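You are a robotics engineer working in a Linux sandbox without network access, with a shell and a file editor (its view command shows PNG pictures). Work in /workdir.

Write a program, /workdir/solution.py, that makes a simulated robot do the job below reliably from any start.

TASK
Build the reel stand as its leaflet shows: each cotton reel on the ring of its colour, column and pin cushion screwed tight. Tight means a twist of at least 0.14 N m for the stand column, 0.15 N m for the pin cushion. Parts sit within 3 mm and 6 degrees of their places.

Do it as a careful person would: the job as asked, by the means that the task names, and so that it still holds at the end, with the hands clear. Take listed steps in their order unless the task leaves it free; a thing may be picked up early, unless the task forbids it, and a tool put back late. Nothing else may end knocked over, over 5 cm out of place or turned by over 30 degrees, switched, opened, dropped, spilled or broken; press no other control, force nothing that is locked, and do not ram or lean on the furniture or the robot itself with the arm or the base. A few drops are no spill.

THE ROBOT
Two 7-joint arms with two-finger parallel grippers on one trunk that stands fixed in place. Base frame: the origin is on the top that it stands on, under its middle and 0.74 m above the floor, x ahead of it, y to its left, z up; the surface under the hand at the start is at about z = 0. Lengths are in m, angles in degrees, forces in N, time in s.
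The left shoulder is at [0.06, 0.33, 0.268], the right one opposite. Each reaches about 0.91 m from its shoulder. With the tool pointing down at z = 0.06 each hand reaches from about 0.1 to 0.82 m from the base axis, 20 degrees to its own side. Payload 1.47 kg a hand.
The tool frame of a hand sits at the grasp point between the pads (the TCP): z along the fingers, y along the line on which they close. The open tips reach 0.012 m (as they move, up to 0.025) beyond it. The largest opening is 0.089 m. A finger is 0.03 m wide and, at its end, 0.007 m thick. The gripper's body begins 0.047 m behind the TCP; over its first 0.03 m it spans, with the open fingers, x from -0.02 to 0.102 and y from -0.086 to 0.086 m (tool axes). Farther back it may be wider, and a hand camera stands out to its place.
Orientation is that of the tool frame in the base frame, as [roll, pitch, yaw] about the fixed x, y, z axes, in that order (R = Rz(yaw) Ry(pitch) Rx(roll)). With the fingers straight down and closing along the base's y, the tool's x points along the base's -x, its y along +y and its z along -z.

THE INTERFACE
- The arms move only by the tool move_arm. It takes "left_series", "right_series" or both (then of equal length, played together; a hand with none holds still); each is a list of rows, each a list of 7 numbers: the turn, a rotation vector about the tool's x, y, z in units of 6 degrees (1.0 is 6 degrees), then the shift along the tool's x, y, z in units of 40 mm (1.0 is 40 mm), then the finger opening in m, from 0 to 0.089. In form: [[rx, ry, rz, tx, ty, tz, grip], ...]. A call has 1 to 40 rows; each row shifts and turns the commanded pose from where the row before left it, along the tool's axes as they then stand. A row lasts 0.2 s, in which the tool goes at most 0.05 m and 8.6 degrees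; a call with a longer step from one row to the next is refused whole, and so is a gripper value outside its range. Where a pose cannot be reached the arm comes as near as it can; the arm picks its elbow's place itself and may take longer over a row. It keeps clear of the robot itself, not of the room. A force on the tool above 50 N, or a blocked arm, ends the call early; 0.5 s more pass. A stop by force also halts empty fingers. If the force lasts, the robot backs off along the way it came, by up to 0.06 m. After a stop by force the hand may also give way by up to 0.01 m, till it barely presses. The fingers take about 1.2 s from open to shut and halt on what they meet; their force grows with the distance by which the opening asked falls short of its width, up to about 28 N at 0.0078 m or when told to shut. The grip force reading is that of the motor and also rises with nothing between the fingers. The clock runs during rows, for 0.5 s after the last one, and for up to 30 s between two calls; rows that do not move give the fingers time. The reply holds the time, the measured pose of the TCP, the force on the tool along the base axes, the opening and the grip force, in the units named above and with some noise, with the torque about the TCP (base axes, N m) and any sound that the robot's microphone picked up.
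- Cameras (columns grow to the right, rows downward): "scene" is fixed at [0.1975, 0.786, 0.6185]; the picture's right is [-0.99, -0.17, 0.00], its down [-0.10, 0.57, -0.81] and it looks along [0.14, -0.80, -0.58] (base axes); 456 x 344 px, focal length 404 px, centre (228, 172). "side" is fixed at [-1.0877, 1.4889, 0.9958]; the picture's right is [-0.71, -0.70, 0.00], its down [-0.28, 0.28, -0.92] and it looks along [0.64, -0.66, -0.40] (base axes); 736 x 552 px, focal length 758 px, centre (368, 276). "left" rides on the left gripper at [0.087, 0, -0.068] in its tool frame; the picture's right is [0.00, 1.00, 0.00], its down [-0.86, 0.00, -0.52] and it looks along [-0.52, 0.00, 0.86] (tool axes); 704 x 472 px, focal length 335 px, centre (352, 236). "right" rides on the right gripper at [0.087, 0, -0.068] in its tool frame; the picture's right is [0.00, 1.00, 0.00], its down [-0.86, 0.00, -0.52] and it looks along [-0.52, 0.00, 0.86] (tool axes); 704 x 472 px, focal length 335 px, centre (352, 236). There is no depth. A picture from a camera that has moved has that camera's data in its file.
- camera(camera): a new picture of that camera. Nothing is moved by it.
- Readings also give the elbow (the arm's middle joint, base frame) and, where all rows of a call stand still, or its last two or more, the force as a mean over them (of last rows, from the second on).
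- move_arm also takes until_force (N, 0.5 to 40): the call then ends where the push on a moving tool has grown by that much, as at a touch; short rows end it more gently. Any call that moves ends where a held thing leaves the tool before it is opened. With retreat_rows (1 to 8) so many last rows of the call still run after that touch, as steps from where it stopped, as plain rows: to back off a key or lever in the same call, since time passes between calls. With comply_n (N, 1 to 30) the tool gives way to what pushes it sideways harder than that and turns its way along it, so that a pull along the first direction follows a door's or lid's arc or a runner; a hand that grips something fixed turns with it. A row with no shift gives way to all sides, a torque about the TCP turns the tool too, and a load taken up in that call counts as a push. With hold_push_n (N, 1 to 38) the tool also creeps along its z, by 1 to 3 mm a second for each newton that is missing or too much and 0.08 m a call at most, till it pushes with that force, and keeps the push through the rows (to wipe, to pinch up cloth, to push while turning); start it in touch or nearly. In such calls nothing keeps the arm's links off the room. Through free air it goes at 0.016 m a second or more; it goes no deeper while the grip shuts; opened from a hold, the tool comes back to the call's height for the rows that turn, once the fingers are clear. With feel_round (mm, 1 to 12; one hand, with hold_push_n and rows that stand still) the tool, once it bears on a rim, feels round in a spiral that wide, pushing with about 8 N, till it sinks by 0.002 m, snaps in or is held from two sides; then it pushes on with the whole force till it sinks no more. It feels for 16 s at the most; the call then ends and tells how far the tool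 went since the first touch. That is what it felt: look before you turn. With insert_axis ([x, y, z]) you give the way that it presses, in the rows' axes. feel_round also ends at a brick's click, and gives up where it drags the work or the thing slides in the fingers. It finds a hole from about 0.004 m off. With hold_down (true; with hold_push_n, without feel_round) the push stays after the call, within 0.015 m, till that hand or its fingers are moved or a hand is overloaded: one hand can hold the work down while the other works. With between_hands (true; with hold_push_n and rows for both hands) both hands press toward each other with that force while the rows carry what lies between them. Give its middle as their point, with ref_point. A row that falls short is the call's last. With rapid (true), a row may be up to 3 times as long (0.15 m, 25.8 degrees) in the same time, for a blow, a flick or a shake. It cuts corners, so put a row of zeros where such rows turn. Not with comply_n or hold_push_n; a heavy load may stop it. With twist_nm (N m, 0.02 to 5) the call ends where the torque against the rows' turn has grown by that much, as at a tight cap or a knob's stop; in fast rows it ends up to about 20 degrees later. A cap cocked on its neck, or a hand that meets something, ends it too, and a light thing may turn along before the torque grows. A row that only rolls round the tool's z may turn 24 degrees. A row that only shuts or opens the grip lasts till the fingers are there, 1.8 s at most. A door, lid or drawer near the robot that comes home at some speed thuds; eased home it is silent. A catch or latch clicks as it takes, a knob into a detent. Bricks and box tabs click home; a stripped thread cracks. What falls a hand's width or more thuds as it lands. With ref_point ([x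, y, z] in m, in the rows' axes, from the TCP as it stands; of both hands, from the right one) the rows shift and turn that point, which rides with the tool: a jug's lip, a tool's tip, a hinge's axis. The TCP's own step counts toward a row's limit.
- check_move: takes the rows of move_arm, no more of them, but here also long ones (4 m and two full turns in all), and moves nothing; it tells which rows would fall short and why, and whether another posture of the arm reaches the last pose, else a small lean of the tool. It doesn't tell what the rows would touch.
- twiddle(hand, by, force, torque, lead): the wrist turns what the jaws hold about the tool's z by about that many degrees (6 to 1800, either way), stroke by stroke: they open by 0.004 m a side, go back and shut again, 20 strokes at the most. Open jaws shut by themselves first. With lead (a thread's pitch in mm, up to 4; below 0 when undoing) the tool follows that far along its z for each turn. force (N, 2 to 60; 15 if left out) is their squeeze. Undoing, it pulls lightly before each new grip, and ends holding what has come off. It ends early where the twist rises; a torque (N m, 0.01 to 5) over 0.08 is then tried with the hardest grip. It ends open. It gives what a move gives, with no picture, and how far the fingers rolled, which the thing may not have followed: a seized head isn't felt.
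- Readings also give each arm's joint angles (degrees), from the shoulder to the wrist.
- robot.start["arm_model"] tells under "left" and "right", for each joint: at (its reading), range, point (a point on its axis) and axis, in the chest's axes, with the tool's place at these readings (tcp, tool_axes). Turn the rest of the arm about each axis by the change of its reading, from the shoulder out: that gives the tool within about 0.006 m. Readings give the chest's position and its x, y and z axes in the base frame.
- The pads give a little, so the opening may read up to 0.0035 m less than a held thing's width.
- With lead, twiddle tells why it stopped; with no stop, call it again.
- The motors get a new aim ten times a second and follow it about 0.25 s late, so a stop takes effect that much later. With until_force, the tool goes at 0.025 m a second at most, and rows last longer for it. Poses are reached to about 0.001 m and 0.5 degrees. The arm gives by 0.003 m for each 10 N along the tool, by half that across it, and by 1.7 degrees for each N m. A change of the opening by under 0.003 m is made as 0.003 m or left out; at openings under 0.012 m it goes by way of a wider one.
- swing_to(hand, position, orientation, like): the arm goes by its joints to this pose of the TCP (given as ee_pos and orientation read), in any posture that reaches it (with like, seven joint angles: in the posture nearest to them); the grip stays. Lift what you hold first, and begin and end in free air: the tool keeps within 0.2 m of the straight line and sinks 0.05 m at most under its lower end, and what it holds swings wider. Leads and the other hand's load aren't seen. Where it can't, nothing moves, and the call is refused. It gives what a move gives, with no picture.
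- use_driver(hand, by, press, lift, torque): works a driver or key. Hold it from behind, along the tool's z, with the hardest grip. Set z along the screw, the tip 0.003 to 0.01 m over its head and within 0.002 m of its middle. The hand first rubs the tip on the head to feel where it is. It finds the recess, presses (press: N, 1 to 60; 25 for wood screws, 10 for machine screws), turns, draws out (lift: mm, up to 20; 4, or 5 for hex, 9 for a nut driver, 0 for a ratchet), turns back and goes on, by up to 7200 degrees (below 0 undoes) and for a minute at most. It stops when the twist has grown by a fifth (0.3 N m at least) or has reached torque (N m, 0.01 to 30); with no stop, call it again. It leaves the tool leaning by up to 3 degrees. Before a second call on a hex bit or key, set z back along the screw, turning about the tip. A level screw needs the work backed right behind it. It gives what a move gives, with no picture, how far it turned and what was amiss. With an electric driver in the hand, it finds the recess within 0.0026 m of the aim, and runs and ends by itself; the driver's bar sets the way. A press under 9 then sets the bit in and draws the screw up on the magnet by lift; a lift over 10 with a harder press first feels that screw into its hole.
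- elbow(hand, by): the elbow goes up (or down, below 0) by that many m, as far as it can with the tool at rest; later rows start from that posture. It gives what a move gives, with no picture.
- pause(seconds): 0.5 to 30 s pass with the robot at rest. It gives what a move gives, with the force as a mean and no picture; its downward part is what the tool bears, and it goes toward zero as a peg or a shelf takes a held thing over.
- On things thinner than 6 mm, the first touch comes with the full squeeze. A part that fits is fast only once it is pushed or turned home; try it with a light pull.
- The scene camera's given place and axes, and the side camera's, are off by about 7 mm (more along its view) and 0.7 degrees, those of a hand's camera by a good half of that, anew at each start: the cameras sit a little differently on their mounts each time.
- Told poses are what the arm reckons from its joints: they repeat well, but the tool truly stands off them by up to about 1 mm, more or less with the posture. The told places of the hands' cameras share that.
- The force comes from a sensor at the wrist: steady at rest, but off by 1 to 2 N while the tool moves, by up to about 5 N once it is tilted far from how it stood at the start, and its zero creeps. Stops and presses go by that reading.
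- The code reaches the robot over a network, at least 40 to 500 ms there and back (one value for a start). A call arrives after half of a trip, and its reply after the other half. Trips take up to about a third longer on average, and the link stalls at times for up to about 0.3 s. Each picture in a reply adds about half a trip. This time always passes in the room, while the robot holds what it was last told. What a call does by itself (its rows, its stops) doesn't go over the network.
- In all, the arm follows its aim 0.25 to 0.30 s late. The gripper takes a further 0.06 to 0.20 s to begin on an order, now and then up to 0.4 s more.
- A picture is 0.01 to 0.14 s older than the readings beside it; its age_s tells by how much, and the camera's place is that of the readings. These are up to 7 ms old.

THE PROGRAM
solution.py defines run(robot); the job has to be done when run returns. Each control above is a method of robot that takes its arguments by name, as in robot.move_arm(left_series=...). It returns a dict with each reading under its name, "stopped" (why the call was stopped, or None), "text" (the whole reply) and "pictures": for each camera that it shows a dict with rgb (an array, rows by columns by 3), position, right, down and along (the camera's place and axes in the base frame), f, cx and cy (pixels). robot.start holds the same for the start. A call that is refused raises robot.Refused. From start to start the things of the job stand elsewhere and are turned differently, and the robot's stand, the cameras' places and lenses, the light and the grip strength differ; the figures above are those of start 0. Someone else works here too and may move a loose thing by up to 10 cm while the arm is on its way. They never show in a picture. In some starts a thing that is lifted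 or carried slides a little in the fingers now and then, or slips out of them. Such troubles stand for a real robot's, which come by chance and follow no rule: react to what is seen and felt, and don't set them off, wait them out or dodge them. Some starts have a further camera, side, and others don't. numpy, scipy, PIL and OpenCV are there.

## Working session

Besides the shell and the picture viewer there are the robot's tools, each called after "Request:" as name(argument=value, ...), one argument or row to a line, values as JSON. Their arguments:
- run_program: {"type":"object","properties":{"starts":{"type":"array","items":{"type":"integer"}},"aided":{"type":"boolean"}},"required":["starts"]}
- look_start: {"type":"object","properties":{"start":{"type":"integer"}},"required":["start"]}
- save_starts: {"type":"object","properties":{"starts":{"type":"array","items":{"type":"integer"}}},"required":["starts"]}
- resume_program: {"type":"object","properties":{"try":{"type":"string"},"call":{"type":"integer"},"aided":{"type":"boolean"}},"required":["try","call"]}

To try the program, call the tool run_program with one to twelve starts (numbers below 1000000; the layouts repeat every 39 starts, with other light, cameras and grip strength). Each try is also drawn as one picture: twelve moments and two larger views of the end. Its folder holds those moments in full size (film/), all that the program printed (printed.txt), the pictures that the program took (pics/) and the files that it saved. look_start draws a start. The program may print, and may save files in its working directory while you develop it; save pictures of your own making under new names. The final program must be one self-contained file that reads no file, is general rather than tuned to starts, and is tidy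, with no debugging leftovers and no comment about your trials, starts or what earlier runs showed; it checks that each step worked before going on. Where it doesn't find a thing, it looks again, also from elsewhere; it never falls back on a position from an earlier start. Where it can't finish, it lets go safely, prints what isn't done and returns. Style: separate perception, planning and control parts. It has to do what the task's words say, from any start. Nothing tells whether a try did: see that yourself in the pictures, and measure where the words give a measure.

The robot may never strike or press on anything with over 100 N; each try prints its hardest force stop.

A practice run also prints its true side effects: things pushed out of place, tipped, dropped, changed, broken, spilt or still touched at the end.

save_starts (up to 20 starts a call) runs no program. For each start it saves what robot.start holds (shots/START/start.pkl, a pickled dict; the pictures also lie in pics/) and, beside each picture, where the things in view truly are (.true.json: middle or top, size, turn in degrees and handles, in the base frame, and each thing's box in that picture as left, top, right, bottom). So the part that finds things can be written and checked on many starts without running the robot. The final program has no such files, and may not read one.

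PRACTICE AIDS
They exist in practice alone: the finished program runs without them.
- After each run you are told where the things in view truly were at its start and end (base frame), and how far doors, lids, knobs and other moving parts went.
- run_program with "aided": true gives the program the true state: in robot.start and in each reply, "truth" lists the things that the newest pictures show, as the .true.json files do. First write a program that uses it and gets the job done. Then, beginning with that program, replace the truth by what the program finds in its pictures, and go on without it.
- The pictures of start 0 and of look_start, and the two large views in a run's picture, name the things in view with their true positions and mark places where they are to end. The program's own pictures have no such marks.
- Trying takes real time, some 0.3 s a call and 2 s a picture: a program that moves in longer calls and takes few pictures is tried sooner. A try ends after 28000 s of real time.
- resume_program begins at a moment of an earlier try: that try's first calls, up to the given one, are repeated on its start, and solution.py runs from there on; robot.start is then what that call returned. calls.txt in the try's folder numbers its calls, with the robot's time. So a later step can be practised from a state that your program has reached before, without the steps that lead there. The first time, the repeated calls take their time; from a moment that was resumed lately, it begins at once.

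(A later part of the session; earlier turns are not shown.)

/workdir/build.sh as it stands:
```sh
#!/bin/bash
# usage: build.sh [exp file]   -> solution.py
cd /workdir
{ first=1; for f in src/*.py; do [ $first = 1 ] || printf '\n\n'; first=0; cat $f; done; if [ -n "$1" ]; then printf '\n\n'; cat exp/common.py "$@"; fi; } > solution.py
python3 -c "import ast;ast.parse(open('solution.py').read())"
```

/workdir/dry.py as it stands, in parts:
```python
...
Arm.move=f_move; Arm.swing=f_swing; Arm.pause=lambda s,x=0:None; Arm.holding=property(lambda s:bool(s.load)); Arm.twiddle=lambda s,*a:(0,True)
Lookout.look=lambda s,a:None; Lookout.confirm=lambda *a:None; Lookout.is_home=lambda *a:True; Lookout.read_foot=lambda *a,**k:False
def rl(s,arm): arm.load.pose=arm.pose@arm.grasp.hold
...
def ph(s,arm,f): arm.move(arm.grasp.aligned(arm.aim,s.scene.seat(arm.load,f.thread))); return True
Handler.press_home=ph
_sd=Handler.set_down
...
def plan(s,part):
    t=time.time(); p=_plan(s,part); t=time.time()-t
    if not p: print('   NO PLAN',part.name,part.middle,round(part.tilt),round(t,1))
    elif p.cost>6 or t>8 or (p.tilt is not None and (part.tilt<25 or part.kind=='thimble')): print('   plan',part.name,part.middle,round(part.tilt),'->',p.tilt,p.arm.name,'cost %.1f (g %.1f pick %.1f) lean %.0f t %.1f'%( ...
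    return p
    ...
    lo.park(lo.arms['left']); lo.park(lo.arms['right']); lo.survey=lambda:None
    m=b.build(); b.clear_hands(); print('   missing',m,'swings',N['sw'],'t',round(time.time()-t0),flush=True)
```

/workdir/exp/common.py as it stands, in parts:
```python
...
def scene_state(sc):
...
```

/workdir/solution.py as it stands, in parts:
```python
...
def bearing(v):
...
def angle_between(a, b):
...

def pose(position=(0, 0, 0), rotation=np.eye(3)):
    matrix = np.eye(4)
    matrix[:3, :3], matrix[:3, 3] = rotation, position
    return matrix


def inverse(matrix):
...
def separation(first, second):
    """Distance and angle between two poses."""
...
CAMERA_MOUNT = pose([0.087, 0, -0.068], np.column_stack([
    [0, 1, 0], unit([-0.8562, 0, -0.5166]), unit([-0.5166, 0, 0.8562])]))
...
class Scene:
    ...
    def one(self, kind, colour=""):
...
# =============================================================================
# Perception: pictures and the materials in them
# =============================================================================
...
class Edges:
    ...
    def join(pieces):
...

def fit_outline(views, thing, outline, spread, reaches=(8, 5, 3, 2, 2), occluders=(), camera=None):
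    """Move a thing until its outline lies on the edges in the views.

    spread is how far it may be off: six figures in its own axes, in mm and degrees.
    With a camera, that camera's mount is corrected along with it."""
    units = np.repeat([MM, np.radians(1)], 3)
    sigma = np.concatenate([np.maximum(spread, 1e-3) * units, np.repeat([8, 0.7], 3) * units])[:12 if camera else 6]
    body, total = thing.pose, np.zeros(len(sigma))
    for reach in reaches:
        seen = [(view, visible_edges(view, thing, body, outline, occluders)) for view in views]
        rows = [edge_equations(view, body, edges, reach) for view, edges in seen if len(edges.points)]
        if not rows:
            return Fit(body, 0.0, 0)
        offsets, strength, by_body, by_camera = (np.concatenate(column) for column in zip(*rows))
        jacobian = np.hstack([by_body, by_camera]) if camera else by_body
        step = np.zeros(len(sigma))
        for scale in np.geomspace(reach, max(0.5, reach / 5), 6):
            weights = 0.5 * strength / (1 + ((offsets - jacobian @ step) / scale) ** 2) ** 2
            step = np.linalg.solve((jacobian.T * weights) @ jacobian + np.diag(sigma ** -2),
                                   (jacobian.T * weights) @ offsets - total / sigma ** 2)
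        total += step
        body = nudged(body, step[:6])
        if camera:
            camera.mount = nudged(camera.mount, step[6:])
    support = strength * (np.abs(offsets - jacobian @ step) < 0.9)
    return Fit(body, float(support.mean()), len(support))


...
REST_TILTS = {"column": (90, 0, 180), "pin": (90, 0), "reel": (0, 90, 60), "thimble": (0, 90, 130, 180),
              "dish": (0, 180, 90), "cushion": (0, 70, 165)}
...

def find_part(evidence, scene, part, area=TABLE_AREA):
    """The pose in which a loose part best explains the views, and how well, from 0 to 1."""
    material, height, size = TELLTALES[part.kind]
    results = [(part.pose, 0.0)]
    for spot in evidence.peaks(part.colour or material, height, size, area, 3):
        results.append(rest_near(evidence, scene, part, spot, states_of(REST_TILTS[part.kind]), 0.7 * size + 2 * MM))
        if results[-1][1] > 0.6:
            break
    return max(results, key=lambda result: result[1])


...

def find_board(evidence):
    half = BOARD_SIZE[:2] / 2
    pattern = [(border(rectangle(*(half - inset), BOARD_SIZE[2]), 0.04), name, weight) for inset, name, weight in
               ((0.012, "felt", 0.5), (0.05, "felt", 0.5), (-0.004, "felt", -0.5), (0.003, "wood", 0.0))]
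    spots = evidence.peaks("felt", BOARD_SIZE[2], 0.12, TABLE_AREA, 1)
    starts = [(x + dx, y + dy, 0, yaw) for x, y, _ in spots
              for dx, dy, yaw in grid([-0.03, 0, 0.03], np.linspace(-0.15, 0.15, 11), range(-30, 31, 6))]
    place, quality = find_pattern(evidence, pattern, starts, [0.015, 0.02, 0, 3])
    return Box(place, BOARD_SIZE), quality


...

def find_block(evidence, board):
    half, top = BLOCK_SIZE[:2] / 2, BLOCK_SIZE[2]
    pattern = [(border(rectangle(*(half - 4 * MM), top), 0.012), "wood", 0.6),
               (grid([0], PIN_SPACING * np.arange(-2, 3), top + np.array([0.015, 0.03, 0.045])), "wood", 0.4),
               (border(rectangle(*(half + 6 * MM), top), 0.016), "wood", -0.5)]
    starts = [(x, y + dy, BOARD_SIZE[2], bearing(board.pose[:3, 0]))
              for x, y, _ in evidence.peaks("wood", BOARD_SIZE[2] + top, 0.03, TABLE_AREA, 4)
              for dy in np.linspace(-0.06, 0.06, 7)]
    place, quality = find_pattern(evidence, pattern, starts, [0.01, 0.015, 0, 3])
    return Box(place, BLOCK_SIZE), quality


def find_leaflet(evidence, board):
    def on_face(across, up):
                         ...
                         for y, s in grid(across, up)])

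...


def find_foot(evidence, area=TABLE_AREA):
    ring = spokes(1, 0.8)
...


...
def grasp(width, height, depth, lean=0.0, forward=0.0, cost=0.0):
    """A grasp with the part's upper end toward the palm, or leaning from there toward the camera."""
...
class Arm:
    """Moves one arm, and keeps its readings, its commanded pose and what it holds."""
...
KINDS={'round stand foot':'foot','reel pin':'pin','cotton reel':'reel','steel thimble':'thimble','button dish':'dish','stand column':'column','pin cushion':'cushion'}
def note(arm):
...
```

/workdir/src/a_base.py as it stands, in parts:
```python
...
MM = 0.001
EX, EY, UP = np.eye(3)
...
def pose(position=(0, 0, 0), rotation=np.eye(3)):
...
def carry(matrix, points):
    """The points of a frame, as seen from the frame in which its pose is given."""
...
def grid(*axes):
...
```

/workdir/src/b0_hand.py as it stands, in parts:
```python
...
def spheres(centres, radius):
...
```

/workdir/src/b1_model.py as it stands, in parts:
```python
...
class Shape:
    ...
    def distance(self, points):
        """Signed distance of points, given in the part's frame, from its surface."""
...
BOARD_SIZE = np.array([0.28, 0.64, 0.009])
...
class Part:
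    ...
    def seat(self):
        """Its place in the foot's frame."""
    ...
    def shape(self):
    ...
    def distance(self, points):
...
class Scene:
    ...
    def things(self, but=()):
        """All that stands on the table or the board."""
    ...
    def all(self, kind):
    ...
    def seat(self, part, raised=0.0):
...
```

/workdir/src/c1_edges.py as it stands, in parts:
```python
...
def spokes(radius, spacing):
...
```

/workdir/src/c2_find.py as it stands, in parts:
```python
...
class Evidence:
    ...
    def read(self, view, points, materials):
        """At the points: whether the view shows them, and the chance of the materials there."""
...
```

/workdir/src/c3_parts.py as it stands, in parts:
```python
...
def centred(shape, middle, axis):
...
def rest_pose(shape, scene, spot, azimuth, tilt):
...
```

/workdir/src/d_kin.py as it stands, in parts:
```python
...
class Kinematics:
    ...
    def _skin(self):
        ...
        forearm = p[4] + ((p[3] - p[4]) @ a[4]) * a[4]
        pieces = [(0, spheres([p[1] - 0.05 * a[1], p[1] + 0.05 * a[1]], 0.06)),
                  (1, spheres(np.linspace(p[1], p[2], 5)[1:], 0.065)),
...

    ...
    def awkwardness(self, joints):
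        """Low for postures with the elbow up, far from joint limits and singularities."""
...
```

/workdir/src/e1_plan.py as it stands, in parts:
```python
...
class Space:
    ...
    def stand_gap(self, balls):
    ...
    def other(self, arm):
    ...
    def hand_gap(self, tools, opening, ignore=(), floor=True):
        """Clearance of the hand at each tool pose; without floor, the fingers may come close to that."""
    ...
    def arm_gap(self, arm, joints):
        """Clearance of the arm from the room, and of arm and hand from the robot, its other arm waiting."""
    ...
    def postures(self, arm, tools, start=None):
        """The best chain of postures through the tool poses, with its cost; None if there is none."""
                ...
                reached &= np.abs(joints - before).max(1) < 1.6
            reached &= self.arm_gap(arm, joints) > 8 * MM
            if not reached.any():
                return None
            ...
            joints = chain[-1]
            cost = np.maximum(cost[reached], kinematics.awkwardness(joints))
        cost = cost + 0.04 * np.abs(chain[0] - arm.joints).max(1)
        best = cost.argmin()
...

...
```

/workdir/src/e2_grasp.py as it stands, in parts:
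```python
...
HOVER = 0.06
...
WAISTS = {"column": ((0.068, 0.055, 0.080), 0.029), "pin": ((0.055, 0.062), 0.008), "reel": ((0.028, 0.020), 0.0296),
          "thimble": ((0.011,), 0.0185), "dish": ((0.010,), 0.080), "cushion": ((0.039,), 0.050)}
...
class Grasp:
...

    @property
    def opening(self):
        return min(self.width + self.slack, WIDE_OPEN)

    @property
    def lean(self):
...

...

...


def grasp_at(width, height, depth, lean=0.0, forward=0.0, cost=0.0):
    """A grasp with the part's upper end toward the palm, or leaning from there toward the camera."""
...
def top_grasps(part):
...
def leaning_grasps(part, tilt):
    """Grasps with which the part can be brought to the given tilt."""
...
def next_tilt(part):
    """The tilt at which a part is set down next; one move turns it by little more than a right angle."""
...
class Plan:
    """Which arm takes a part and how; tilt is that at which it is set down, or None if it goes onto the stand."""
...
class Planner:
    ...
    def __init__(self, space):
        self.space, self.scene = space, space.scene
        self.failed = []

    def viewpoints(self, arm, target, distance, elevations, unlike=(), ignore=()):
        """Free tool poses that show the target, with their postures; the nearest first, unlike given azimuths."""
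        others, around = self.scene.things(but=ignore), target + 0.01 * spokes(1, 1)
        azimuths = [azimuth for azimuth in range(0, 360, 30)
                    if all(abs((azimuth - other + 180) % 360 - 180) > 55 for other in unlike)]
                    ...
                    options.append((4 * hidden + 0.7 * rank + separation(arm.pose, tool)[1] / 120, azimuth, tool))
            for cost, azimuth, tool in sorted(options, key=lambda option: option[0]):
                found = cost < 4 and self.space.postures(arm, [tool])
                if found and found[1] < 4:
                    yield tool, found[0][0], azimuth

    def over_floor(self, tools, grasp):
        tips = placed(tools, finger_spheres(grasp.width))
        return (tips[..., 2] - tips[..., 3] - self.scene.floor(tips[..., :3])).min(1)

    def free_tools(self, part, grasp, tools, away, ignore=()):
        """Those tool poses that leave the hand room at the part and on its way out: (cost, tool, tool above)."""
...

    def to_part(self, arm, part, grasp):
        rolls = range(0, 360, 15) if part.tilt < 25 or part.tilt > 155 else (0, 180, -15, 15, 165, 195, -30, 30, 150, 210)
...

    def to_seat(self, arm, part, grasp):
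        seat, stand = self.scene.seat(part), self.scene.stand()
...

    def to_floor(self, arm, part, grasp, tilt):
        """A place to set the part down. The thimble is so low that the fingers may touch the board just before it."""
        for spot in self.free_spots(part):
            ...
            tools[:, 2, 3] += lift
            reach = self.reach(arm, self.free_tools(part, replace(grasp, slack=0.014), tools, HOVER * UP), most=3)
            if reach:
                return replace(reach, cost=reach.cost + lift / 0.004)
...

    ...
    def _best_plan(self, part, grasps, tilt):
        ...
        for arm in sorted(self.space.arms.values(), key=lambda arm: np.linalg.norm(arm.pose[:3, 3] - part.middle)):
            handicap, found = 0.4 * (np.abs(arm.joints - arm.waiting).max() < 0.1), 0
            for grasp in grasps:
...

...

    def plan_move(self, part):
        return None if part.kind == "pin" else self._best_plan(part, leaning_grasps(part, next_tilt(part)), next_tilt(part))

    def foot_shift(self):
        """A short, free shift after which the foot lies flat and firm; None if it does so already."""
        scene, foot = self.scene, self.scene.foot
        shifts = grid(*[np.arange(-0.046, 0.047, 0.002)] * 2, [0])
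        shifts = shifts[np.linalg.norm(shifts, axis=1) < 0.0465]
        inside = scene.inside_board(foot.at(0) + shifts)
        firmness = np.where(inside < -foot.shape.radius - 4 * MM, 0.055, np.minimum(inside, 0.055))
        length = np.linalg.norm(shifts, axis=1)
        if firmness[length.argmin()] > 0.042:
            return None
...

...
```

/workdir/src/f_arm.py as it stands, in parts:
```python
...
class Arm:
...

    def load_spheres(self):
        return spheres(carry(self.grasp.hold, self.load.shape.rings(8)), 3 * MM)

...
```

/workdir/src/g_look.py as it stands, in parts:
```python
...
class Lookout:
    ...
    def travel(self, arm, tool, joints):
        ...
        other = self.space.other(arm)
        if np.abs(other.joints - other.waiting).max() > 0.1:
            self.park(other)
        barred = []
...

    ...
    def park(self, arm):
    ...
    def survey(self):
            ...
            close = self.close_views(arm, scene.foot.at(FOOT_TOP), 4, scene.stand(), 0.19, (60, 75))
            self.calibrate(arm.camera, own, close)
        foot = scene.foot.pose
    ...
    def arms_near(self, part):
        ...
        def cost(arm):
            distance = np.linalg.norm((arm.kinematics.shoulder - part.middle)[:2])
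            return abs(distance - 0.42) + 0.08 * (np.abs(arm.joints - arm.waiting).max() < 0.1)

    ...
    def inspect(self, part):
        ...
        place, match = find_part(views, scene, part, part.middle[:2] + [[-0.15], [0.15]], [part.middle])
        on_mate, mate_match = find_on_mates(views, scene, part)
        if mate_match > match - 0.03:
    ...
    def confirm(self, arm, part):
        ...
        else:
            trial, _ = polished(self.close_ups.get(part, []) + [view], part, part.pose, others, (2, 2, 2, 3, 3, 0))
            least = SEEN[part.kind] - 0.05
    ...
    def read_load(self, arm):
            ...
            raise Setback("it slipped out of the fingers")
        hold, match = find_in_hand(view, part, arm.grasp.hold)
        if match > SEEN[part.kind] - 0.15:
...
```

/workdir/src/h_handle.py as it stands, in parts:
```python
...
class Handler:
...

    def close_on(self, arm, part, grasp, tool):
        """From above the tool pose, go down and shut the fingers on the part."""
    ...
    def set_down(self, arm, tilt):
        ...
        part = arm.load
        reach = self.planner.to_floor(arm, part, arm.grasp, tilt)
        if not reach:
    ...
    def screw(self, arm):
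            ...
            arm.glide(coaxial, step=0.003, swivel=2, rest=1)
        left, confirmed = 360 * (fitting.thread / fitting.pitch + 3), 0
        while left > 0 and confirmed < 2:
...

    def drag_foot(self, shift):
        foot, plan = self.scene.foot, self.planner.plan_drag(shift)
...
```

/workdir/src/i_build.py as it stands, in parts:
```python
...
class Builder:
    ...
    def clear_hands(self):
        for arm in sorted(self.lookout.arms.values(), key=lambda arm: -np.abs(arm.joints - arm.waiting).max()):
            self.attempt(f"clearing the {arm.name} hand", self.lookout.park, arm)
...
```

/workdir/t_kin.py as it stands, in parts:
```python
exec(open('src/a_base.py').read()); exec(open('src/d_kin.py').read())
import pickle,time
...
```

```bash
cd /workdir && export OMP_NUM_THREADS=1 OPENBLAS_NUM_THREADS=1 && python3 - <<'EOF'
p='src/e2_grasp.py'; s=open(p).read()
old=s[s.index("    def plan_move(self"):s.index("    def foot_shift(self")]
new='''    def plan_move(self, part):
        """Turn the part toward upright; where that is too cramped, first take it to an open place as it lies."""
        if part.kind == "pin":
            return None
        turning = self._best_plan(part, leaning_grasps(part, next_tilt(part)), next_tilt(part))
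        if part.tilt < 25 or (turning and turning.cost < 6):
            return turning
        tilt = min(REST_TILTS[part.kind], key=lambda tilt: abs(tilt - part.tilt) + 100 * (tilt in (0, 60)))
        carrying = self._best_plan(part, leaning_grasps(part, tilt), tilt)
        return carrying if carrying and (not turning or carrying.cost + 3.5 < turning.cost) else turning

'''
s=s.replace(old,new)
s=s.replace('''            reach = self.reach(arm, self.free_tools(part, replace(grasp, slack=0.014), tools, HOVER * UP), most=3)
''','''            options = self.free_tools(part, replace(grasp, slack=0.014), tools, HOVER * UP)
            reach = self.reach(arm, [(cost + bool(tilt) * 0.5 * (1 + tool[0, :3] @ grasp.hold[:3, 2]), tool, above)
                                     for cost, tool, above in options], most=3)
''')
s=s.replace('''        """A place to set the part down. The thimble is so low that the fingers may touch the board just before it."""''',
'''        """A place to set the part down, if it lies then best with its upper end toward the robot.

        The thimble is so low that the fingers may touch the board just before it does."""''')
s=s.replace('''            for cost, azimuth, tool in sorted(options, key=lambda option: option[0]):
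                found = cost < 4 and self.space.postures(arm, [tool])
                if found and found[1] < 4:
                    yield tool, found[0][0], azimuth
''','''            for cost, azimuth, tool in sorted(options, key=lambda option: option[0]):
                found = cost < 4 and self.space.postures(arm, [tool])
                if found and found[1] < 1:
                    yield tool, found[0][0], azimuth
                elif found and found[1] < 4:
                    awkward.append((tool, found[0][0], azimuth))
        yield from awkward
''')
s=s.replace('''        others, around = self.scene.things(but=ignore), target + 0.01 * spokes(1, 1)
''','''        others, around, awkward = self.scene.things(but=ignore), target + 0.01 * spokes(1, 1), []
''')
open(p,'w').write(s)
p='src/e1_plan.py'; s=open(p).read()
s=s.replace('''            reached &= self.arm_gap(arm, joints) > 8 * MM
''','''            gap = self.arm_gap(arm, joints)
            reached &= gap > 8 * MM
''')
s=s.replace('''            cost = np.maximum(cost[reached], kinematics.awkwardness(joints))
''','''            cramped = (np.maximum(0, 0.04 - gap[reached]) / 0.025) ** 2
            cost = np.maximum(cost[reached], kinematics.awkwardness(joints) + cramped)
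''')
open(p,'w').write(s)
p='src/d_kin.py'; s=open(p).read()
s=s.replace("spheres([p[1] - 0.05 * a[1], p[1] + 0.05 * a[1]], 0.06)","spheres([p[1] - 0.035 * a[1], p[1] + 0.035 * a[1]], 0.058)")
open(p,'w').write(s)
p='src/g_look.py'; s=open(p).read()
s=s.replace("return abs(distance - 0.42) + 0.08 * (np.abs(arm.joints - arm.waiting).max() < 0.1)","return max(0.24 - distance, distance - 0.5, 0) + 0.05 * arm.parked")
s=s.replace('''        if np.abs(other.joints - other.waiting).max() > 0.1:
            self.park(other)''','''        if not other.parked:
            self.park(other)''')
open(p,'w').write(s)
p='src/e2_grasp.py'; s=open(p).read()
s=s.replace("0.4 * (np.abs(arm.joints - arm.waiting).max() < 0.1), 0","0.4 * arm.parked, 0")
open(p,'w').write(s)
p='src/f_arm.py'; s=open(p).read()
s=s.replace('''    def load_spheres(self):''','''    @property
    def parked(self):
        return np.abs(self.joints - self.waiting).max() < 0.1

    def load_spheres(self):''')
open(p,'w').write(s)
p='src/i_build.py'; s=open(p).read()
s=s.replace("key=lambda arm: -np.abs(arm.joints - arm.waiting).max()","key=lambda arm: arm.parked")
open(p,'w').write(s)
p='dry.py'; s=open(p).read()
s=s.replace("elif p.cost>6 or t>8 or (p.tilt is not None and (part.tilt<25 or part.kind=='thimble')):","elif p.cost>7.5 or t>15 or (p.tilt is not None and part.tilt>25 and abs(p.tilt-part.tilt)<25):")
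s=s.replace("print('   missing',m,","print('   missing',m[:2],")
open(p,'w').write(s)
EOF
(timeout 575 python3 dry.py 37 4 5 6 8 36 12 16 17 19 20 21 22 > /tmp/a.txt 2>&1 & timeout 575 python3 dry.py 23 24 25 26 27 28 29 30 31 32 33 34 35 38 > /tmp/b.txt 2>&1; wait); cat /tmp/a.txt /tmp/b.txt | cut -c1-150
```

```text
layout 37 shift None
   plan blue reel [ 0.216 -0.374  0.022] 0 -> 0 left cost 3.1 (g 0.4 pick 2.1) lean 15 t 16.8
   plan thimble [ 0.132  -0.163   0.0095] 90 -> 90 left cost 2.6 (g 1.1 pick 1.3) lean 90 t 5.8
   plan cushion [ 0.042  -0.211   0.0224] 73 -> 70 left cost 2.7 (g 0.4 pick 1.8) lean 86 t 5.2
   missing [] swings 128 t 63
layout 4 shift None
   missing [] swings 85 t 18
layout 5 shift None
   plan red reel [ 0.124  -0.066   0.0148] 90 -> 90 left cost 2.6 (g 0.8 pick 1.3) lean 98 t 2.7
   plan red reel [ 0.246  -0.209   0.0238] 90 -> 90 left cost 2.4 (g 0.6 pick 1.0) lean 90 t 10.9
   plan blue reel [ 0.113  -0.212   0.0148] 90 -> 90 left cost 3.4 (g 1.0 pick 1.9) lean 105 t 3.2
   plan blue reel [ 0.261  -0.224   0.0238] 90 -> 90 left cost 2.5 (g 0.6 pick 1.0) lean 90 t 7.8
   missing [] swings 130 t 65
layout 6 shift None
   plan column [0.46   0.344  0.0159] 91 -> 90 left cost 2.2 (g 0.0 pick 0.7) lean 90 t 2.8
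   plan purple reel [0.497  0.058  0.0232] 63 -> 0 left cost 12.3 (g 3.0 pick 8.6) lean 62 t 8.7
   plan dish [0.189 0.285 0.019] 0 -> 0 right cost 4.2 (g 1.3 pick 2.2) lean 8 t 21.5
   missing [] swings 128 t 80
layout 8 shift None
   plan red reel [ 0.157  -0.327   0.0148] 90 -> 90 right cost 15.1 (g 2.6 pick 9.4) lean 90 t 6.3
   plan red reel [ 0.2631 -0.2831  0.0238] 90 -> 90 left cost 3.0 (g 0.6 pick 1.3) lean 90 t 3.8
   plan red reel [ 0.2631 -0.2831  0.0238] 90 -> 90 left cost 3.1 (g 0.8 pick 1.3) lean 82 t 5.7
   plan red reel [ 0.2631 -0.2831  0.0238] 90 -> 90 left cost 5.1 (g 0.6 pick 3.3) lean 90 t 4.3
   plan red reel [ 0.2631 -0.2831  0.0238] 90 -> 90 left cost 3.6 (g 0.6 pick 1.6) lean 90 t 6.5
Setback with the red reel: it does not stay upright.
   plan thimble [ 0.228 -0.363  0.011] 0 -> 0 left cost 5.9 (g 1.3 pick 3.9) lean 8 t 19.8
   missing [] swings 130 t 71
layout 36 shift None
   plan thimble [ 0.492  -0.11    0.0095] 90 -> 90 right cost 12.7 (g 4.0 pick 8.2) lean 135 t 4.7
   plan thimble [ 0.4284 -0.1233  0.0185] 90 -> 90 right cost 3.0 (g 1.1 pick 1.6) lean 90 t 2.7
   missing [] swings 101 t 28
layout 12 shift None
   plan column [0.525  0.219  0.0159] 91 -> 90 left cost 1.6 (g 0.0 pick 0.2) lean 90 t 5.9
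   plan red reel [ 0.473  -0.151   0.0148] 90 -> 90 right cost 3.7 (g 0.6 pick 2.3) lean 90 t 6.0
   missing [] swings 119 t 71
layout 16 shift None
   plan column [0.133  0.113  0.0202] 98 -> 90 right cost 0.5 (g 0.0 pick 0.3) lean 94 t 5.2
   plan red reel [ 0.125  -0.125   0.0148] 90 -> 90 left cost 2.6 (g 0.6 pick 1.0) lean 90 t 3.0
   plan purple reel [ 0.457  -0.348   0.0148] 90 -> 90 right cost 5.0 (g 0.9 pick 3.2) lean 90 t 8.1
   missing [] swings 110 t 57
layout 17 shift [0.042 0.    0.   ]
   missing [] swings 97 t 32
layout 19 shift [0.036 0.    0.   ]
   plan column [0.53   0.073  0.0159] 91 -> 90 left cost 4.7 (g 0.9 pick 3.3) lean 90 t 7.6
   plan yellow reel [ 0.163  -0.318   0.0148] 90 -> 0 left cost 8.8 (g 1.3 pick 4.0) lean 53 t 3.8
   plan thimble [ 0.268 -0.458  0.02 ] 0 -> None right cost 9.8 (g 0.5 pick 1.8) lean 0 t 2.1
   missing [] swings 102 t 35
layout 20 shift None
   plan blue reel [ 0.45   -0.278   0.0148] 90 -> 0 left cost 10.4 (g 2.2 pick 7.2) lean 45 t 4.3
   missing [] swings 103 t 30
layout 23 shift None
   NO PLAN column [0.484  0.009  0.0202] 98 10.4
Setback with the column: there is no way to take it.
   NO PLAN column [0.484  0.009  0.0202] 98 9.5
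Setback with the column: there is no way to take it.
   missing ['the column', 'the pin for the purple ring'] swings 11 t 21
layout 24 shift None
   missing [] swings 94 t 22
layout 25 shift None
   missing [] swings 83 t 28
layout 26 shift [ 0.018 -0.002  0.   ]
   missing [] swings 98 t 30
layout 27 shift None
   missing [] swings 79 t 24
layout 28 shift [0.046 0.006 0.   ]
   missing [] swings 94 t 40
layout 29 shift [ 0.046 -0.006  0.   ]
   plan green reel [ 0.156  -0.295   0.0148] 90 -> 90 left cost 11.6 (g 2.6 pick 8.0) lean 90 t 6.6
   plan green reel [ 0.2674 -0.2767  0.0238] 90 -> 90 left cost 3.2 (g 0.6 pick 1.4) lean 90 t 6.7
   missing [] swings 107 t 39
layout 30 shift None
   missing [] swings 93 t 46
layout 31 shift [0.036 0.    0.   ]
Setback with the dish: there is no free way for the arm.
   missing [] swings 83 t 43
layout 32 shift None
   plan blue reel [ 0.238  -0.349   0.0148] 90 -> 90 left cost 4.1 (g 0.8 pick 2.6) lean 98 t 16.7
   plan blue reel [ 0.2715 -0.2121  0.0238] 90 -> 90 left cost 2.4 (g 0.6 pick 1.0) lean 90 t 6.6
   missing [] swings 116 t 66
layout 33 shift [0.024 0.    0.   ]
   plan blue reel [ 0.171  -0.2     0.0148] 90 -> 90 left cost 2.3 (g 0.6 pick 1.1) lean 90 t 3.7
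   missing [] swings 99 t 23
layout 34 shift None
   missing [] swings 110 t 35
layout 35 shift None
   missing [] swings 80 t 15
layout 38 shift None
   plan column [0.484  0.336  0.0202] 98 -> 90 left cost 3.7 (g 0.0 pick 2.6) lean 94 t 13.7
   plan column [0.3214 0.2687 0.0257] 90 -> 90 right cost 1.9 (g 0.0 pick 0.8) lean 90 t 27.8
   plan green reel [ 0.174  -0.221   0.0148] 90 -> 90 left cost 3.8 (g 0.8 pick 2.2) lean 82 t 6.7
   plan green reel [ 0.2583 -0.226   0.0238] 90 -> 90 left cost 2.2 (g 0.6 pick 0.9) lean 90 t 12.8
   missing [] swings 149 t 124
```

```bash
cd /workdir && export OMP_NUM_THREADS=1 OPENBLAS_NUM_THREADS=1 && python3 - <<'EOF'
p='src/e2_grasp.py'; s=open(p).read()
old=s[s.index("    def to_floor(self"):s.index("    def foot_shift(self")]
new='''    def to_floor(self, arm, part, grasp, places):
        """The thimble is so low that the fingers may touch the board just before it does."""
        for place in places:
            tools = grasp.tools(place, range(0, 360, 20) if place[2, 2] > 0.9 else (0, 180))
            lift = np.clip(MM - self.over_floor(tools, grasp).max(), 0, 8 * MM if part.kind == "thimble" else 0)
            tools[:, 2, 3] += lift
            reach = self.reach(arm, self.free_tools(part, replace(grasp, slack=0.014), tools, HOVER * UP), most=3)
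            if reach:
                return replace(reach, cost=reach.cost + lift / 0.004)
        return None

    def free_spots(self, part):
        """Level spots on the board; first those near the part that are roomy and well away from the robot."""
        half = BOARD_SIZE[:2] / 2 - 0.05
        spots = carry(self.scene.board.pose, grid(np.arange(-half[0], half[0], 0.015),
                                                  np.arange(-half[1], half[1], 0.015), [BOARD_SIZE[2]]))
        room = np.min([thing.distance(spots + height * UP) - 0.2 * height
                       for thing in self.scene.things(but=[part]) for height in (0.012, 0.1)], 0)
        from_robot = self.space.stand_gap(spheres(spots + 0.09 * UP, 0)[:, None])
        cost = np.maximum(0, 0.08 - room) / 0.015 + np.maximum(0, 0.21 - from_robot) / 0.025 \\
            + np.linalg.norm((spots - part.middle)[:, :2], axis=1) / 0.25
        chosen = []
        for index in np.argsort(cost):
            if room[index] > part.shape.radius + 0.008 and all(np.linalg.norm(spots[index] - spot) > 0.06 for spot in chosen):
                chosen.append(spots[index])
        return chosen[:4]

    def places(self, part, tilt):
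        """Poses in which to set the part down; if it lies, first those from which it is easy to stand up."""
        if not tilt:
            return [pose(spot) for spot in self.free_spots(part)]
        (height, *_), width = WAISTS[part.kind]

        def trouble(place):
            tools = np.concatenate([grasp_at(width, height, -0.01, lean).tools(place, (0, 180)) for lean in (-45, 45)])
            tools = tools[tools[:, 2, 2] < -0.4]
            gaps = self.space.hand_gap(tools, width + 0.014, [part], floor=False)
            found = [self.space.postures(arm, [tools[gaps.argmax()]]) for arm in self.space.arms.values()]
            return (max(0, 0.02 - gaps.max()) / 0.01) ** 2 + min(each[1] if each else 9 for each in found)

        return sorted((rest_pose(part.shape, self.scene, spot, azimuth, tilt) for spot in self.free_spots(part)[:3]
                       for azimuth in range(0, 360, 45)), key=trouble)[:10]

    def _best_plan(self, part, grasps, tilt):
        best, places = None, None if tilt is None else self.places(part, tilt)
        for arm in sorted(self.space.arms.values(), key=lambda arm: np.linalg.norm(arm.pose[:3, 3] - part.middle)):
            handicap, found, missed = 0.4 * arm.parked, 0, 0
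            for grasp in grasps:
                if found == 4 or missed == 25 or (best and best.cost < 2 * grasp.cost + handicap + 0.6):
                    break
                options = self.picks(part, grasp)
                pick = self.reach(arm, options)
                place = pick and (self.to_seat(arm, part, grasp) if tilt is None else self.to_floor(arm, part, grasp, places))
                found, missed = found + bool(place), missed + bool(options and not pick)
                if place and (not best or pick.cost + place.cost + handicap < best.cost):
                    best = Plan(arm, grasp, pick, pick.cost + place.cost + handicap, tilt)
        return best

    def _turning_plan(self, part, tilt):
        """Of a lying part that is alike at both ends, the end that suits better becomes the upper one."""
        ways = [part.pose]
        if part.kind in ("pin", "reel") and abs(part.tilt - 90) < 18:
            ways.append(centred(part.shape, part.middle, -part.axis))
        plans = []
        for part.pose in ways:
            plans.append(self._best_plan(part, leaning_grasps(part, tilt or 0), tilt))
        plan, part.pose = min(zip(plans, ways), key=lambda each: each[0].cost if each[0] else np.inf)
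        return plan

    def plan(self, part):
        """Onto the stand if the part can be taken as it must be held there, else to a better place on the board."""
        plan = self._best_plan(part, top_grasps(part), None) if part.tilt < 25 else None
        if not plan and part.kind == "pin":
            plan = self._turning_plan(part, None)
        return plan or self.plan_move(part)

    def plan_move(self, part):
        """Turn the part toward upright; where that is too cramped, first take it to an open place as it lies."""
        turning = None if part.kind == "pin" else self._turning_plan(part, next_tilt(part))
        if part.tilt < 25 or (turning and (turning.cost < 6.5 or part in self.carried)):
            return turning
        tilt = 70 if part.kind == "cushion" else 90
        carrying = self._best_plan(part, leaning_grasps(part, tilt), tilt)
        if not carrying or (turning and turning.cost < carrying.cost + 3.5):
            return turning
        self.carried.add(part)
        return carrying

'''
s=s.replace(old,new)
old=s[s.index("    def to_part(self"):s.index("    def to_seat(self")]
new='''    def picks(self, part, grasp):
        rolls = range(0, 360, 15) if part.tilt < 25 or part.tilt > 155 else (0, 180, -15, 15, 165, 195, -30, 30, 150, 210)
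        options = self.free_tools(part, grasp, grasp.tools(part.pose, rolls), HOVER * UP)
        return [(cost + 4 * abs(tool[2, 1]), tool, above) for cost, tool, above in options]

'''
s=s.replace(old,new)
s=s.replace("        self.failed = []\n","        self.failed, self.carried = [], set()\n")
open(p,'w').write(s)
p='src/h_handle.py'; s=open(p).read()
s=s.replace("self.planner.to_floor(arm, part, arm.grasp, tilt)","self.planner.to_floor(arm, part, arm.grasp, self.planner.places(part, tilt))")
open(p,'w').write(s)
EOF
(timeout 575 python3 dry.py 37 5 6 8 36 12 16 19 20 > /tmp/a.txt 2>&1 & timeout 575 python3 dry.py 23 29 31 32 33 38 10 14 7 > /tmp/b.txt 2>&1; wait); cat /tmp/a.txt /tmp/b.txt | cut -c1-150
```

```text
layout 37 shift None
   plan blue reel [ 0.216 -0.374  0.022] 0 -> 0 left cost 3.2 (g 0.4 pick 2.1) lean 15 t 19.9
   plan thimble [ 0.132  -0.163   0.0095] 90 -> 90 left cost 2.7 (g 1.1 pick 1.3) lean 90 t 8.0
   plan cushion [ 0.042  -0.211   0.0224] 73 -> 70 left cost 2.5 (g 0.2 pick 2.0) lean 80 t 7.9
   missing [] swings 116 t 71
layout 5 shift None
   missing [] swings 99 t 48
layout 6 shift None
   plan column [0.46   0.344  0.0159] 91 -> 90 left cost 1.6 (g 0.0 pick 0.7) lean 90 t 4.7
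   plan purple reel [0.497  0.058  0.0232] 63 -> 0 left cost 12.3 (g 3.0 pick 8.6) lean 62 t 15.7
   missing [] swings 118 t 84
layout 8 shift None
   plan red reel [ 0.157  -0.327   0.0148] 90 -> 90 right cost 12.4 (g 2.6 pick 9.3) lean 90 t 15.2
   plan thimble [ 0.228 -0.363  0.011] 0 -> 0 left cost 5.6 (g 1.3 pick 3.4) lean 8 t 21.4
   missing [] swings 104 t 65
layout 36 shift None
   plan thimble [ 0.492  -0.11    0.0095] 90 -> 90 right cost 13.0 (g 4.0 pick 8.2) lean 135 t 5.3
   missing [] swings 91 t 28
layout 12 shift None
   plan column [0.525  0.219  0.0159] 91 -> 90 left cost 1.2 (g 0.0 pick 0.2) lean 90 t 4.7
   plan red reel [ 0.473  -0.151   0.0148] 90 -> 90 right cost 2.5 (g 0.6 pick 1.6) lean 90 t 13.4
   missing [] swings 110 t 63
layout 16 shift None
   missing [] swings 90 t 43
layout 19 shift [0.036 0.    0.   ]
   plan column [0.53   0.073  0.0159] 91 -> 90 left cost 4.7 (g 0.9 pick 3.1) lean 90 t 9.4
   plan yellow reel [ 0.163  -0.318   0.0148] 90 -> 90 left cost 5.2 (g 1.0 pick 3.8) lean 75 t 6.8
Setback with the purple reel: there is no free way for the arm.
   plan thimble [ 0.268 -0.458  0.02 ] 0 -> None right cost 9.9 (g 0.5 pick 1.8) lean 0 t 3.3
   missing [] swings 104 t 64
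layout 20 shift None
   plan blue reel [ 0.45   -0.278   0.0148] 90 -> 0 right cost 7.5 (g 1.9 pick 5.3) lean 60 t 7.8
   missing [] swings 95 t 35
layout 23 shift None
   NO PLAN column [0.484  0.009  0.0202] 98 12.9
Setback with the column: there is no way to take it.
   NO PLAN column [0.484  0.009  0.0202] 98 10.5
Setback with the column: there is no way to take it.
   missing ['the column', 'the pin for the purple ring'] swings 11 t 25
layout 29 shift [ 0.046 -0.006  0.   ]
   plan green reel [ 0.156  -0.295   0.0148] 90 -> 90 left cost 11.4 (g 2.6 pick 8.2) lean 90 t 9.7
   missing [] swings 93 t 29
layout 31 shift [0.036 0.    0.   ]
Setback with the dish: there is no free way for the arm.
   missing [] swings 87 t 27
layout 32 shift None
   missing [] swings 100 t 36
layout 33 shift [0.024 0.    0.   ]
   plan blue reel [ 0.171  -0.2     0.0148] 90 -> 90 left cost 2.7 (g 0.9 pick 1.2) lean 90 t 7.6
   missing [] swings 99 t 20
layout 38 shift None
   plan column [0.484  0.336  0.0202] 98 -> 90 left cost 3.7 (g 0.0 pick 2.6) lean 94 t 3.5
   missing [] swings 111 t 32
layout 10 shift None
   plan thimble [ 0.46  -0.332  0.011] 0 -> 0 right cost 7.8 (g 1.4 pick 5.7) lean 0 t 2.7
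   missing [] swings 100 t 30
layout 14 shift None
   missing [] swings 104 t 25
layout 7 shift None
   plan column [0.277  0.26   0.0249] 91 -> 90 right cost 1.8 (g 0.0 pick 0.8) lean 90 t 2.7
   missing [] swings 93 t 20
```

```bash
cd /workdir && cat > exp/log.py <<'EOF'
# ---- development logging
_S=dict(n=0,truth=[],t=0,calls=0,lo=None)
def L(*a):
    with open('log.txt','a') as f: print('%5.0f c%d p%d'%(_S['t'],_S['calls'],_S['n']),*a,file=f)
def mm(v): return '('+','.join('%.1f'%(x*1000) for x in v)+')'
def terr(part,place=None):
    p=part if place is None else replace(part,pose=place)
    c=[t for t in _S['truth'] if KINDS.get(t['name'])==p.kind]
    if not c: return ''
    t=min(c,key=lambda t:np.linalg.norm(np.array(t['centre'])-p.middle))
    return 'err%s tilt %.0f/%.0f'%(mm(p.middle-t['centre']),p.tilt,t['tilt'])
def wrap(owner,name,after=None,before=None):
    g=globals(); f=getattr(owner,name) if owner else g[name]
    def w(*a,**k):
        if before: before(*a,**k)
        t=_time.process_time(); r=f(*a,**k); _S['dt']=_time.process_time()-t
        if after: after(r,*a,**k)
        return r
    if owner: setattr(owner,name,w)
    else: g[name]=w
def _ord(self,control,**k):
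    _S['calls']+=1
    try: _ord0(self,control,**k)
    except Refusal as e:
        L('REFUSED',self.name,{x:(np.round(v,3).tolist() if x in('position','like') else '') for x,v in k.items()},str(e)[:200]); raise
    _S['t']=self.reply['time']
    txt=[l for l in note(self) if l.strip() and not l.startswith('truth')]
    if self.stopped or len(txt)>0: L('  reply',self.name,[x for x in k if 'series' not in x],mm(self.pose[:3,3]),'op %.4f'%self.opening,'F',np.round(self.reply[self.name+'_ft_force'],1),' | '.join(txt)[:330])
_ord0=Arm._order; Arm._order=_ord
def _pic(self):
    r=self.robot.camera(camera=self.name); _S['calls']+=1; _S['truth']=r.get('truth',[]); return r['pictures'][self.name]
Arm.picture=_pic
def _look(v,lo,arm):
    v.n=_S['n']
    with open('views.pkl','ab') as f:
        pickle.dump(dict(n=_S['n'],hand=arm.name,tool=v.tool,opening=v.opening,mount=v.camera.mount,cast=v.camera.cast,hulls=v.robot_hulls,f=v.focal,c=v.centre,truth=_S['truth'],scene=scene_state(lo.scene),load=arm.load and (lo.scene.parts.index(arm.load) if arm.load in lo.scene.parts else -1),hold=arm.load and arm.grasp.hold,call=_S['calls'],joints=arm.joints),f)
    _S['n']+=1
wrap(Lookout,'look',_look)
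def ns(views): return [v.n for v in views] if len(views)<5 else '%d..%d'%(views[0].n,views[-1].n)
wrap(None,'find_part',lambda r,views,sc,p,*a:L('find',p.name,ns(views),mm(carry(r[0],p.shape.middle)),'m %.2f'%r[1],terr(p,r[0]) if len(views)<5 else 'tilt %.0f'%replace(p,pose=r[0]).tilt))
wrap(None,'find_on_mates',lambda r,views,sc,p:r[1]>0.2 and L('onmate',p.name,ns(views),'off',mm(carry(inverse(sc.seat(p)),carry(r[0],p.shape.middle))-p.shape.middle),'m %.2f'%r[1],terr(p,r[0])))
wrap(None,'find_in_hand',lambda r,view,p,hold:L('inhand',p.name,view.n,'shift',mm(carry(r[0],p.shape.middle)-carry(hold,p.shape.middle)),'ang %.1f'%angle_between(r[0][:3,2],hold[:3,2]),'m %.2f'%r[1],terr(p,view.tool@r[0]),'| before',terr(p,view.tool@hold)))
wrap(Lookout,'is_home',lambda r,lo,views,p:L('is_home',p.name,r))
wrap(Lookout,'confirm',lambda r,lo,arm,p:L('confirmed',p.name,terr(p),'m %.2f'%_S['pm']))
wrap(None,'polished',lambda r,*a:_S.update(pm=r[1]))
wrap(None,'fit_outline',lambda r,*a,**k:_S.update(fit=r))
wrap(Lookout,'read_foot',lambda r,lo,views,*a,**k:L('foot',ns(views),mm(lo.scene.foot.middle),'yaw %.1f'%bearing(lo.scene.foot.pose[:3,0]),'sup %.2f n %d'%(_S['fit'].support,_S['fit'].count),terr(lo.scene.foot),'MOVED' if r else ''))
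wrap(Lookout,'calibrate',lambda r,lo,cam,far,close:L('calib',len(far),len(close),mm((cam.mount-CAMERA_MOUNT)[:3,3]),'%.2f deg'%separation(cam.mount,CAMERA_MOUNT)[1],'cast',cam.cast,terr(lo.scene.foot)))
for _n in ('find_board','find_block','find_leaflet','find_foot'): wrap(None,_n,lambda r,*a,_n=_n:L(_n,mm(r[0].pose[:3,3]),'%.0f'%bearing(r[0].pose[:3,0]),'m %.2f'%r[1]))
wrap(Planner,'plan',lambda r,pl,p:L('PLAN',p.name,mm(p.middle),'t%.0f az%.0f'%(p.tilt,bearing(p.axis)),'->',r and (r.tilt,r.arm.name,'cost %.1f lean %.0f open %.3f'%(r.cost,r.grasp.lean,r.grasp.opening)),'dt %.0f'%_S['dt']))
wrap(Handler,'close_on',lambda r,h,arm,p,*a:L('gripped',p.name,'op %.4f'%arm.opening))
wrap(Handler,'press_home',lambda r,h,arm,f:L('press_home',r,'z over seat',mm(carry(inverse(h.scene.seat(arm.load)),(arm.pose@arm.grasp.hold)[:3,3]))))
wrap(Handler,'drag_foot',before=lambda h,s:L('DRAG',mm(s)))
wrap(Handler,'recover',before=lambda h:L('RECOVER',repr(sys.exc_info()[1]),[f.name for f in traceback.extract_tb(sys.exc_info()[2]) if f.name not in('w','attempt')]))
wrap(Lookout,'sweep',before=lambda lo:L('SWEEP'))
import sys
_run=run
def run(robot):
    try: _run(robot)
    except Exception:
        L(traceback.format_exc()); print(traceback.format_exc()[-900:])
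    L('END cpu %.0f'%_time.process_time()); print('robot time %.0f calls %d pics %d cpu %.0f'%(_S['t'],_S['calls'],_S['n'],_time.process_time()))
EOF
./build.sh exp/log.py && wc solution.py
```

```text
  2444  13466 121518 solution.py
```

Request:
run_program(
  starts=[7,0],
  aided=true,
)

```text
start 7: the program ran to its end; ended at 1021 s after 410 calls; force stops 0; side effects: none; picture: runs/013_start7/film.png
truly, at the start (base frame, m): round stand foot middle [0.296, 0.035, 0.03], turned -89.0 degrees; reel pin middle [0.366, 0.321, 0.049], turned -89.0 degrees; cotton reel middle [0.258, -0.324, 0.022], turned -63.0 degrees; reel pin middle [0.367, 0.281, 0.049], turned -89.0 degrees; cotton reel middle [0.438, -0.3, 0.022], turned 116.0 degrees; reel pin middle [0.368, 0.241, 0.049], turned -89.0 degrees; cotton reel middle [0.167, -0.204, 0.031], turned 68.0 degrees; reel pin middle [0.368, 0.201, 0.049], turned -89.0 degrees; cotton reel middle [0.422, -0.11, 0.031], turned 133.0 degrees; reel pin middle [0.369, 0.161, 0.049], turned -89.0 degrees; cotton reel middle [0.426, 0.004, 0.031], turned 61.0 degrees; steel thimble middle [0.306, -0.123, 0.02], turned -86.0 degrees; button dish middle [0.162, 0.16, 0.019], turned 89.0 degrees; stand column middle [0.277, 0.26, 0.025], turned 160.0 degrees; pin cushion middle [0.301, 0.174, 0.038], turned -144.0 degrees; reel stand leaflet middle [0.566, 0.026, 0.133], turned -91.0 degrees
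truly, at the end (base frame, m): round stand foot middle [0.296, 0.036, 0.03], turned -90.0 degrees; reel pin middle [0.265, 0.022, 0.039], turned -173.0 degrees; cotton reel middle [0.258, -0.324, 0.022], turned -63.0 degrees; reel pin middle [0.323, -0.011, 0.053], turned 151.0 degrees; cotton reel middle [0.438, -0.3, 0.022], turned 116.0 degrees; reel pin middle [0.329, 0.061, 0.039], turned 38.0 degrees; cotton reel middle [0.167, -0.204, 0.031], turned 68.0 degrees; reel pin middle [0.323, 0.083, 0.053], turned -61.0 degrees; cotton reel middle [0.422, -0.11, 0.031], turned 133.0 degrees; reel pin middle [0.268, 0.082, 0.053], turned -120.0 degrees; cotton reel middle [0.319, -0.143, 0.023], turned 42.0 degrees; steel thimble middle [0.299, -0.114, 0.02], turned -85.0 degrees; button dish middle [0.162, 0.16, 0.019], turned 89.0 degrees; stand column middle [0.296, 0.036, 0.09], turned 101.0 degrees; pin cushion middle [0.277, 0.184, 0.038], turned 100.0 degrees
Setback with the pin for the green ring: it is not home.
Setback with the pin for the purple ring: a move fell short.
Setback with the pin for the green ring: there is no way to take it.
Setback with the pin for the purple ring: there is no way to take it.
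Setback with the pin for the green ring: there is no way to take it.
Setback with the pin for the purple ring: there is no way to take it.
Setback with the pin for the green ring: there is no way to take it.
Setback with the pin for the purple ring: there is no way to take it.
Setback with the pin for the green ring: there is no way to take it.
Setback with the pin for the purple ring: there is no way to take it.
Setback with the pin for the green ring: there is no way to take it.
Setback with the pin for the purple ring: there is no way to take it.
Not done: the pin for the green ring, the pin for the purple ring, the red reel, the yellow reel, the green reel, the blue reel, the purple reel, the thimble, the dish, the cushion.
robot time 1020 calls 410 pics 92 cpu 114

start 0: the program ran to its end; ended at 725 s after 347 calls; force stops 0; side effects: reel stand rack tipped; picture: runs/013_start0/film.png
truly, at the start (base frame, m): round stand foot middle [0.192, 0.036, 0.029], turned -122.0 degrees; reel pin middle [0.428, 0.321, 0.049], turned -93.0 degrees; cotton reel middle [0.368, -0.093, 0.031], turned -12.0 degrees; reel pin middle [0.426, 0.281, 0.049], turned -93.0 degrees; cotton reel middle [0.199, -0.108, 0.031], turned 37.0 degrees; reel pin middle [0.424, 0.241, 0.049], turned -93.0 degrees; cotton reel middle [0.309, -0.234, 0.031], turned -6.0 degrees; reel pin middle [0.422, 0.201, 0.049], turned -93.0 degrees; cotton reel middle [0.439, 0.019, 0.031], turned -86.0 degrees; reel pin middle [0.42, 0.161, 0.049], turned -93.0 degrees; cotton reel middle [0.385, -0.35, 0.022], turned -121.0 degrees; steel thimble middle [0.285, -0.186, 0.02], turned 13.0 degrees; button dish middle [0.204, 0.234, 0.018], turned 98.0 degrees; stand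 column middle [0.337, 0.333, 0.025], turned -139.0 degrees; pin cushion middle [0.388, -0.26, 0.038], turned 167.0 degrees; reel stand leaflet middle [0.61, -0.02, 0.133], turned -90.0 degrees
truly, at the end (base frame, m): round stand foot middle [0.409, 0.104, 0.056], turned -158.0 degrees; reel pin middle [0.478, 0.312, 0.036], turned -94.0 degrees; cotton reel middle [0.369, -0.094, 0.031], turned -12.0 degrees; reel pin middle [0.476, 0.272, 0.036], turned -93.0 degrees; cotton reel middle [0.2, -0.108, 0.031], turned 37.0 degrees; reel pin middle [0.475, 0.233, 0.036], turned -92.0 degrees; cotton reel middle [0.31, -0.234, 0.031], turned -6.0 degrees; reel pin middle [0.476, 0.194, 0.036], turned -92.0 degrees; cotton reel middle [0.498, 0.013, 0.024], turned -91.0 degrees; reel pin middle [0.476, 0.153, 0.036], turned -93.0 degrees; cotton reel middle [0.385, -0.35, 0.022], turned -121.0 degrees; steel thimble middle [0.286, -0.187, 0.02], turned 14.0 degrees; button dish middle [0.204, 0.234, 0.018], turned 98.0 degrees; stand column middle [0.395, 0.087, 0.112], turned 156.0 degrees; pin cushion middle [0.389, -0.26, 0.038], turned 167.0 degrees
Setback with the column: a move ended early (stopped in row 5 (left hand): the held thing left the tool; the commanded pose is now the measured one).
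Setback with the column: the foot cannot be looked at.
Setback with the column: the foot is not to be seen.
Setback with the column: the foot is not to be seen.
Setback with the column: it was not found.
Setback with the column: it was not found.
Not done: the column, the pin for the red ring, the pin for the yellow ring, the pin for the green ring, the pin for the blue ring, the pin for the purple ring, the red reel, the yellow reel, the green reel, the blue reel, the purple reel, the thimble, the dish, the cushion.
robot time 725 calls 347 pics 88 cpu 65
```

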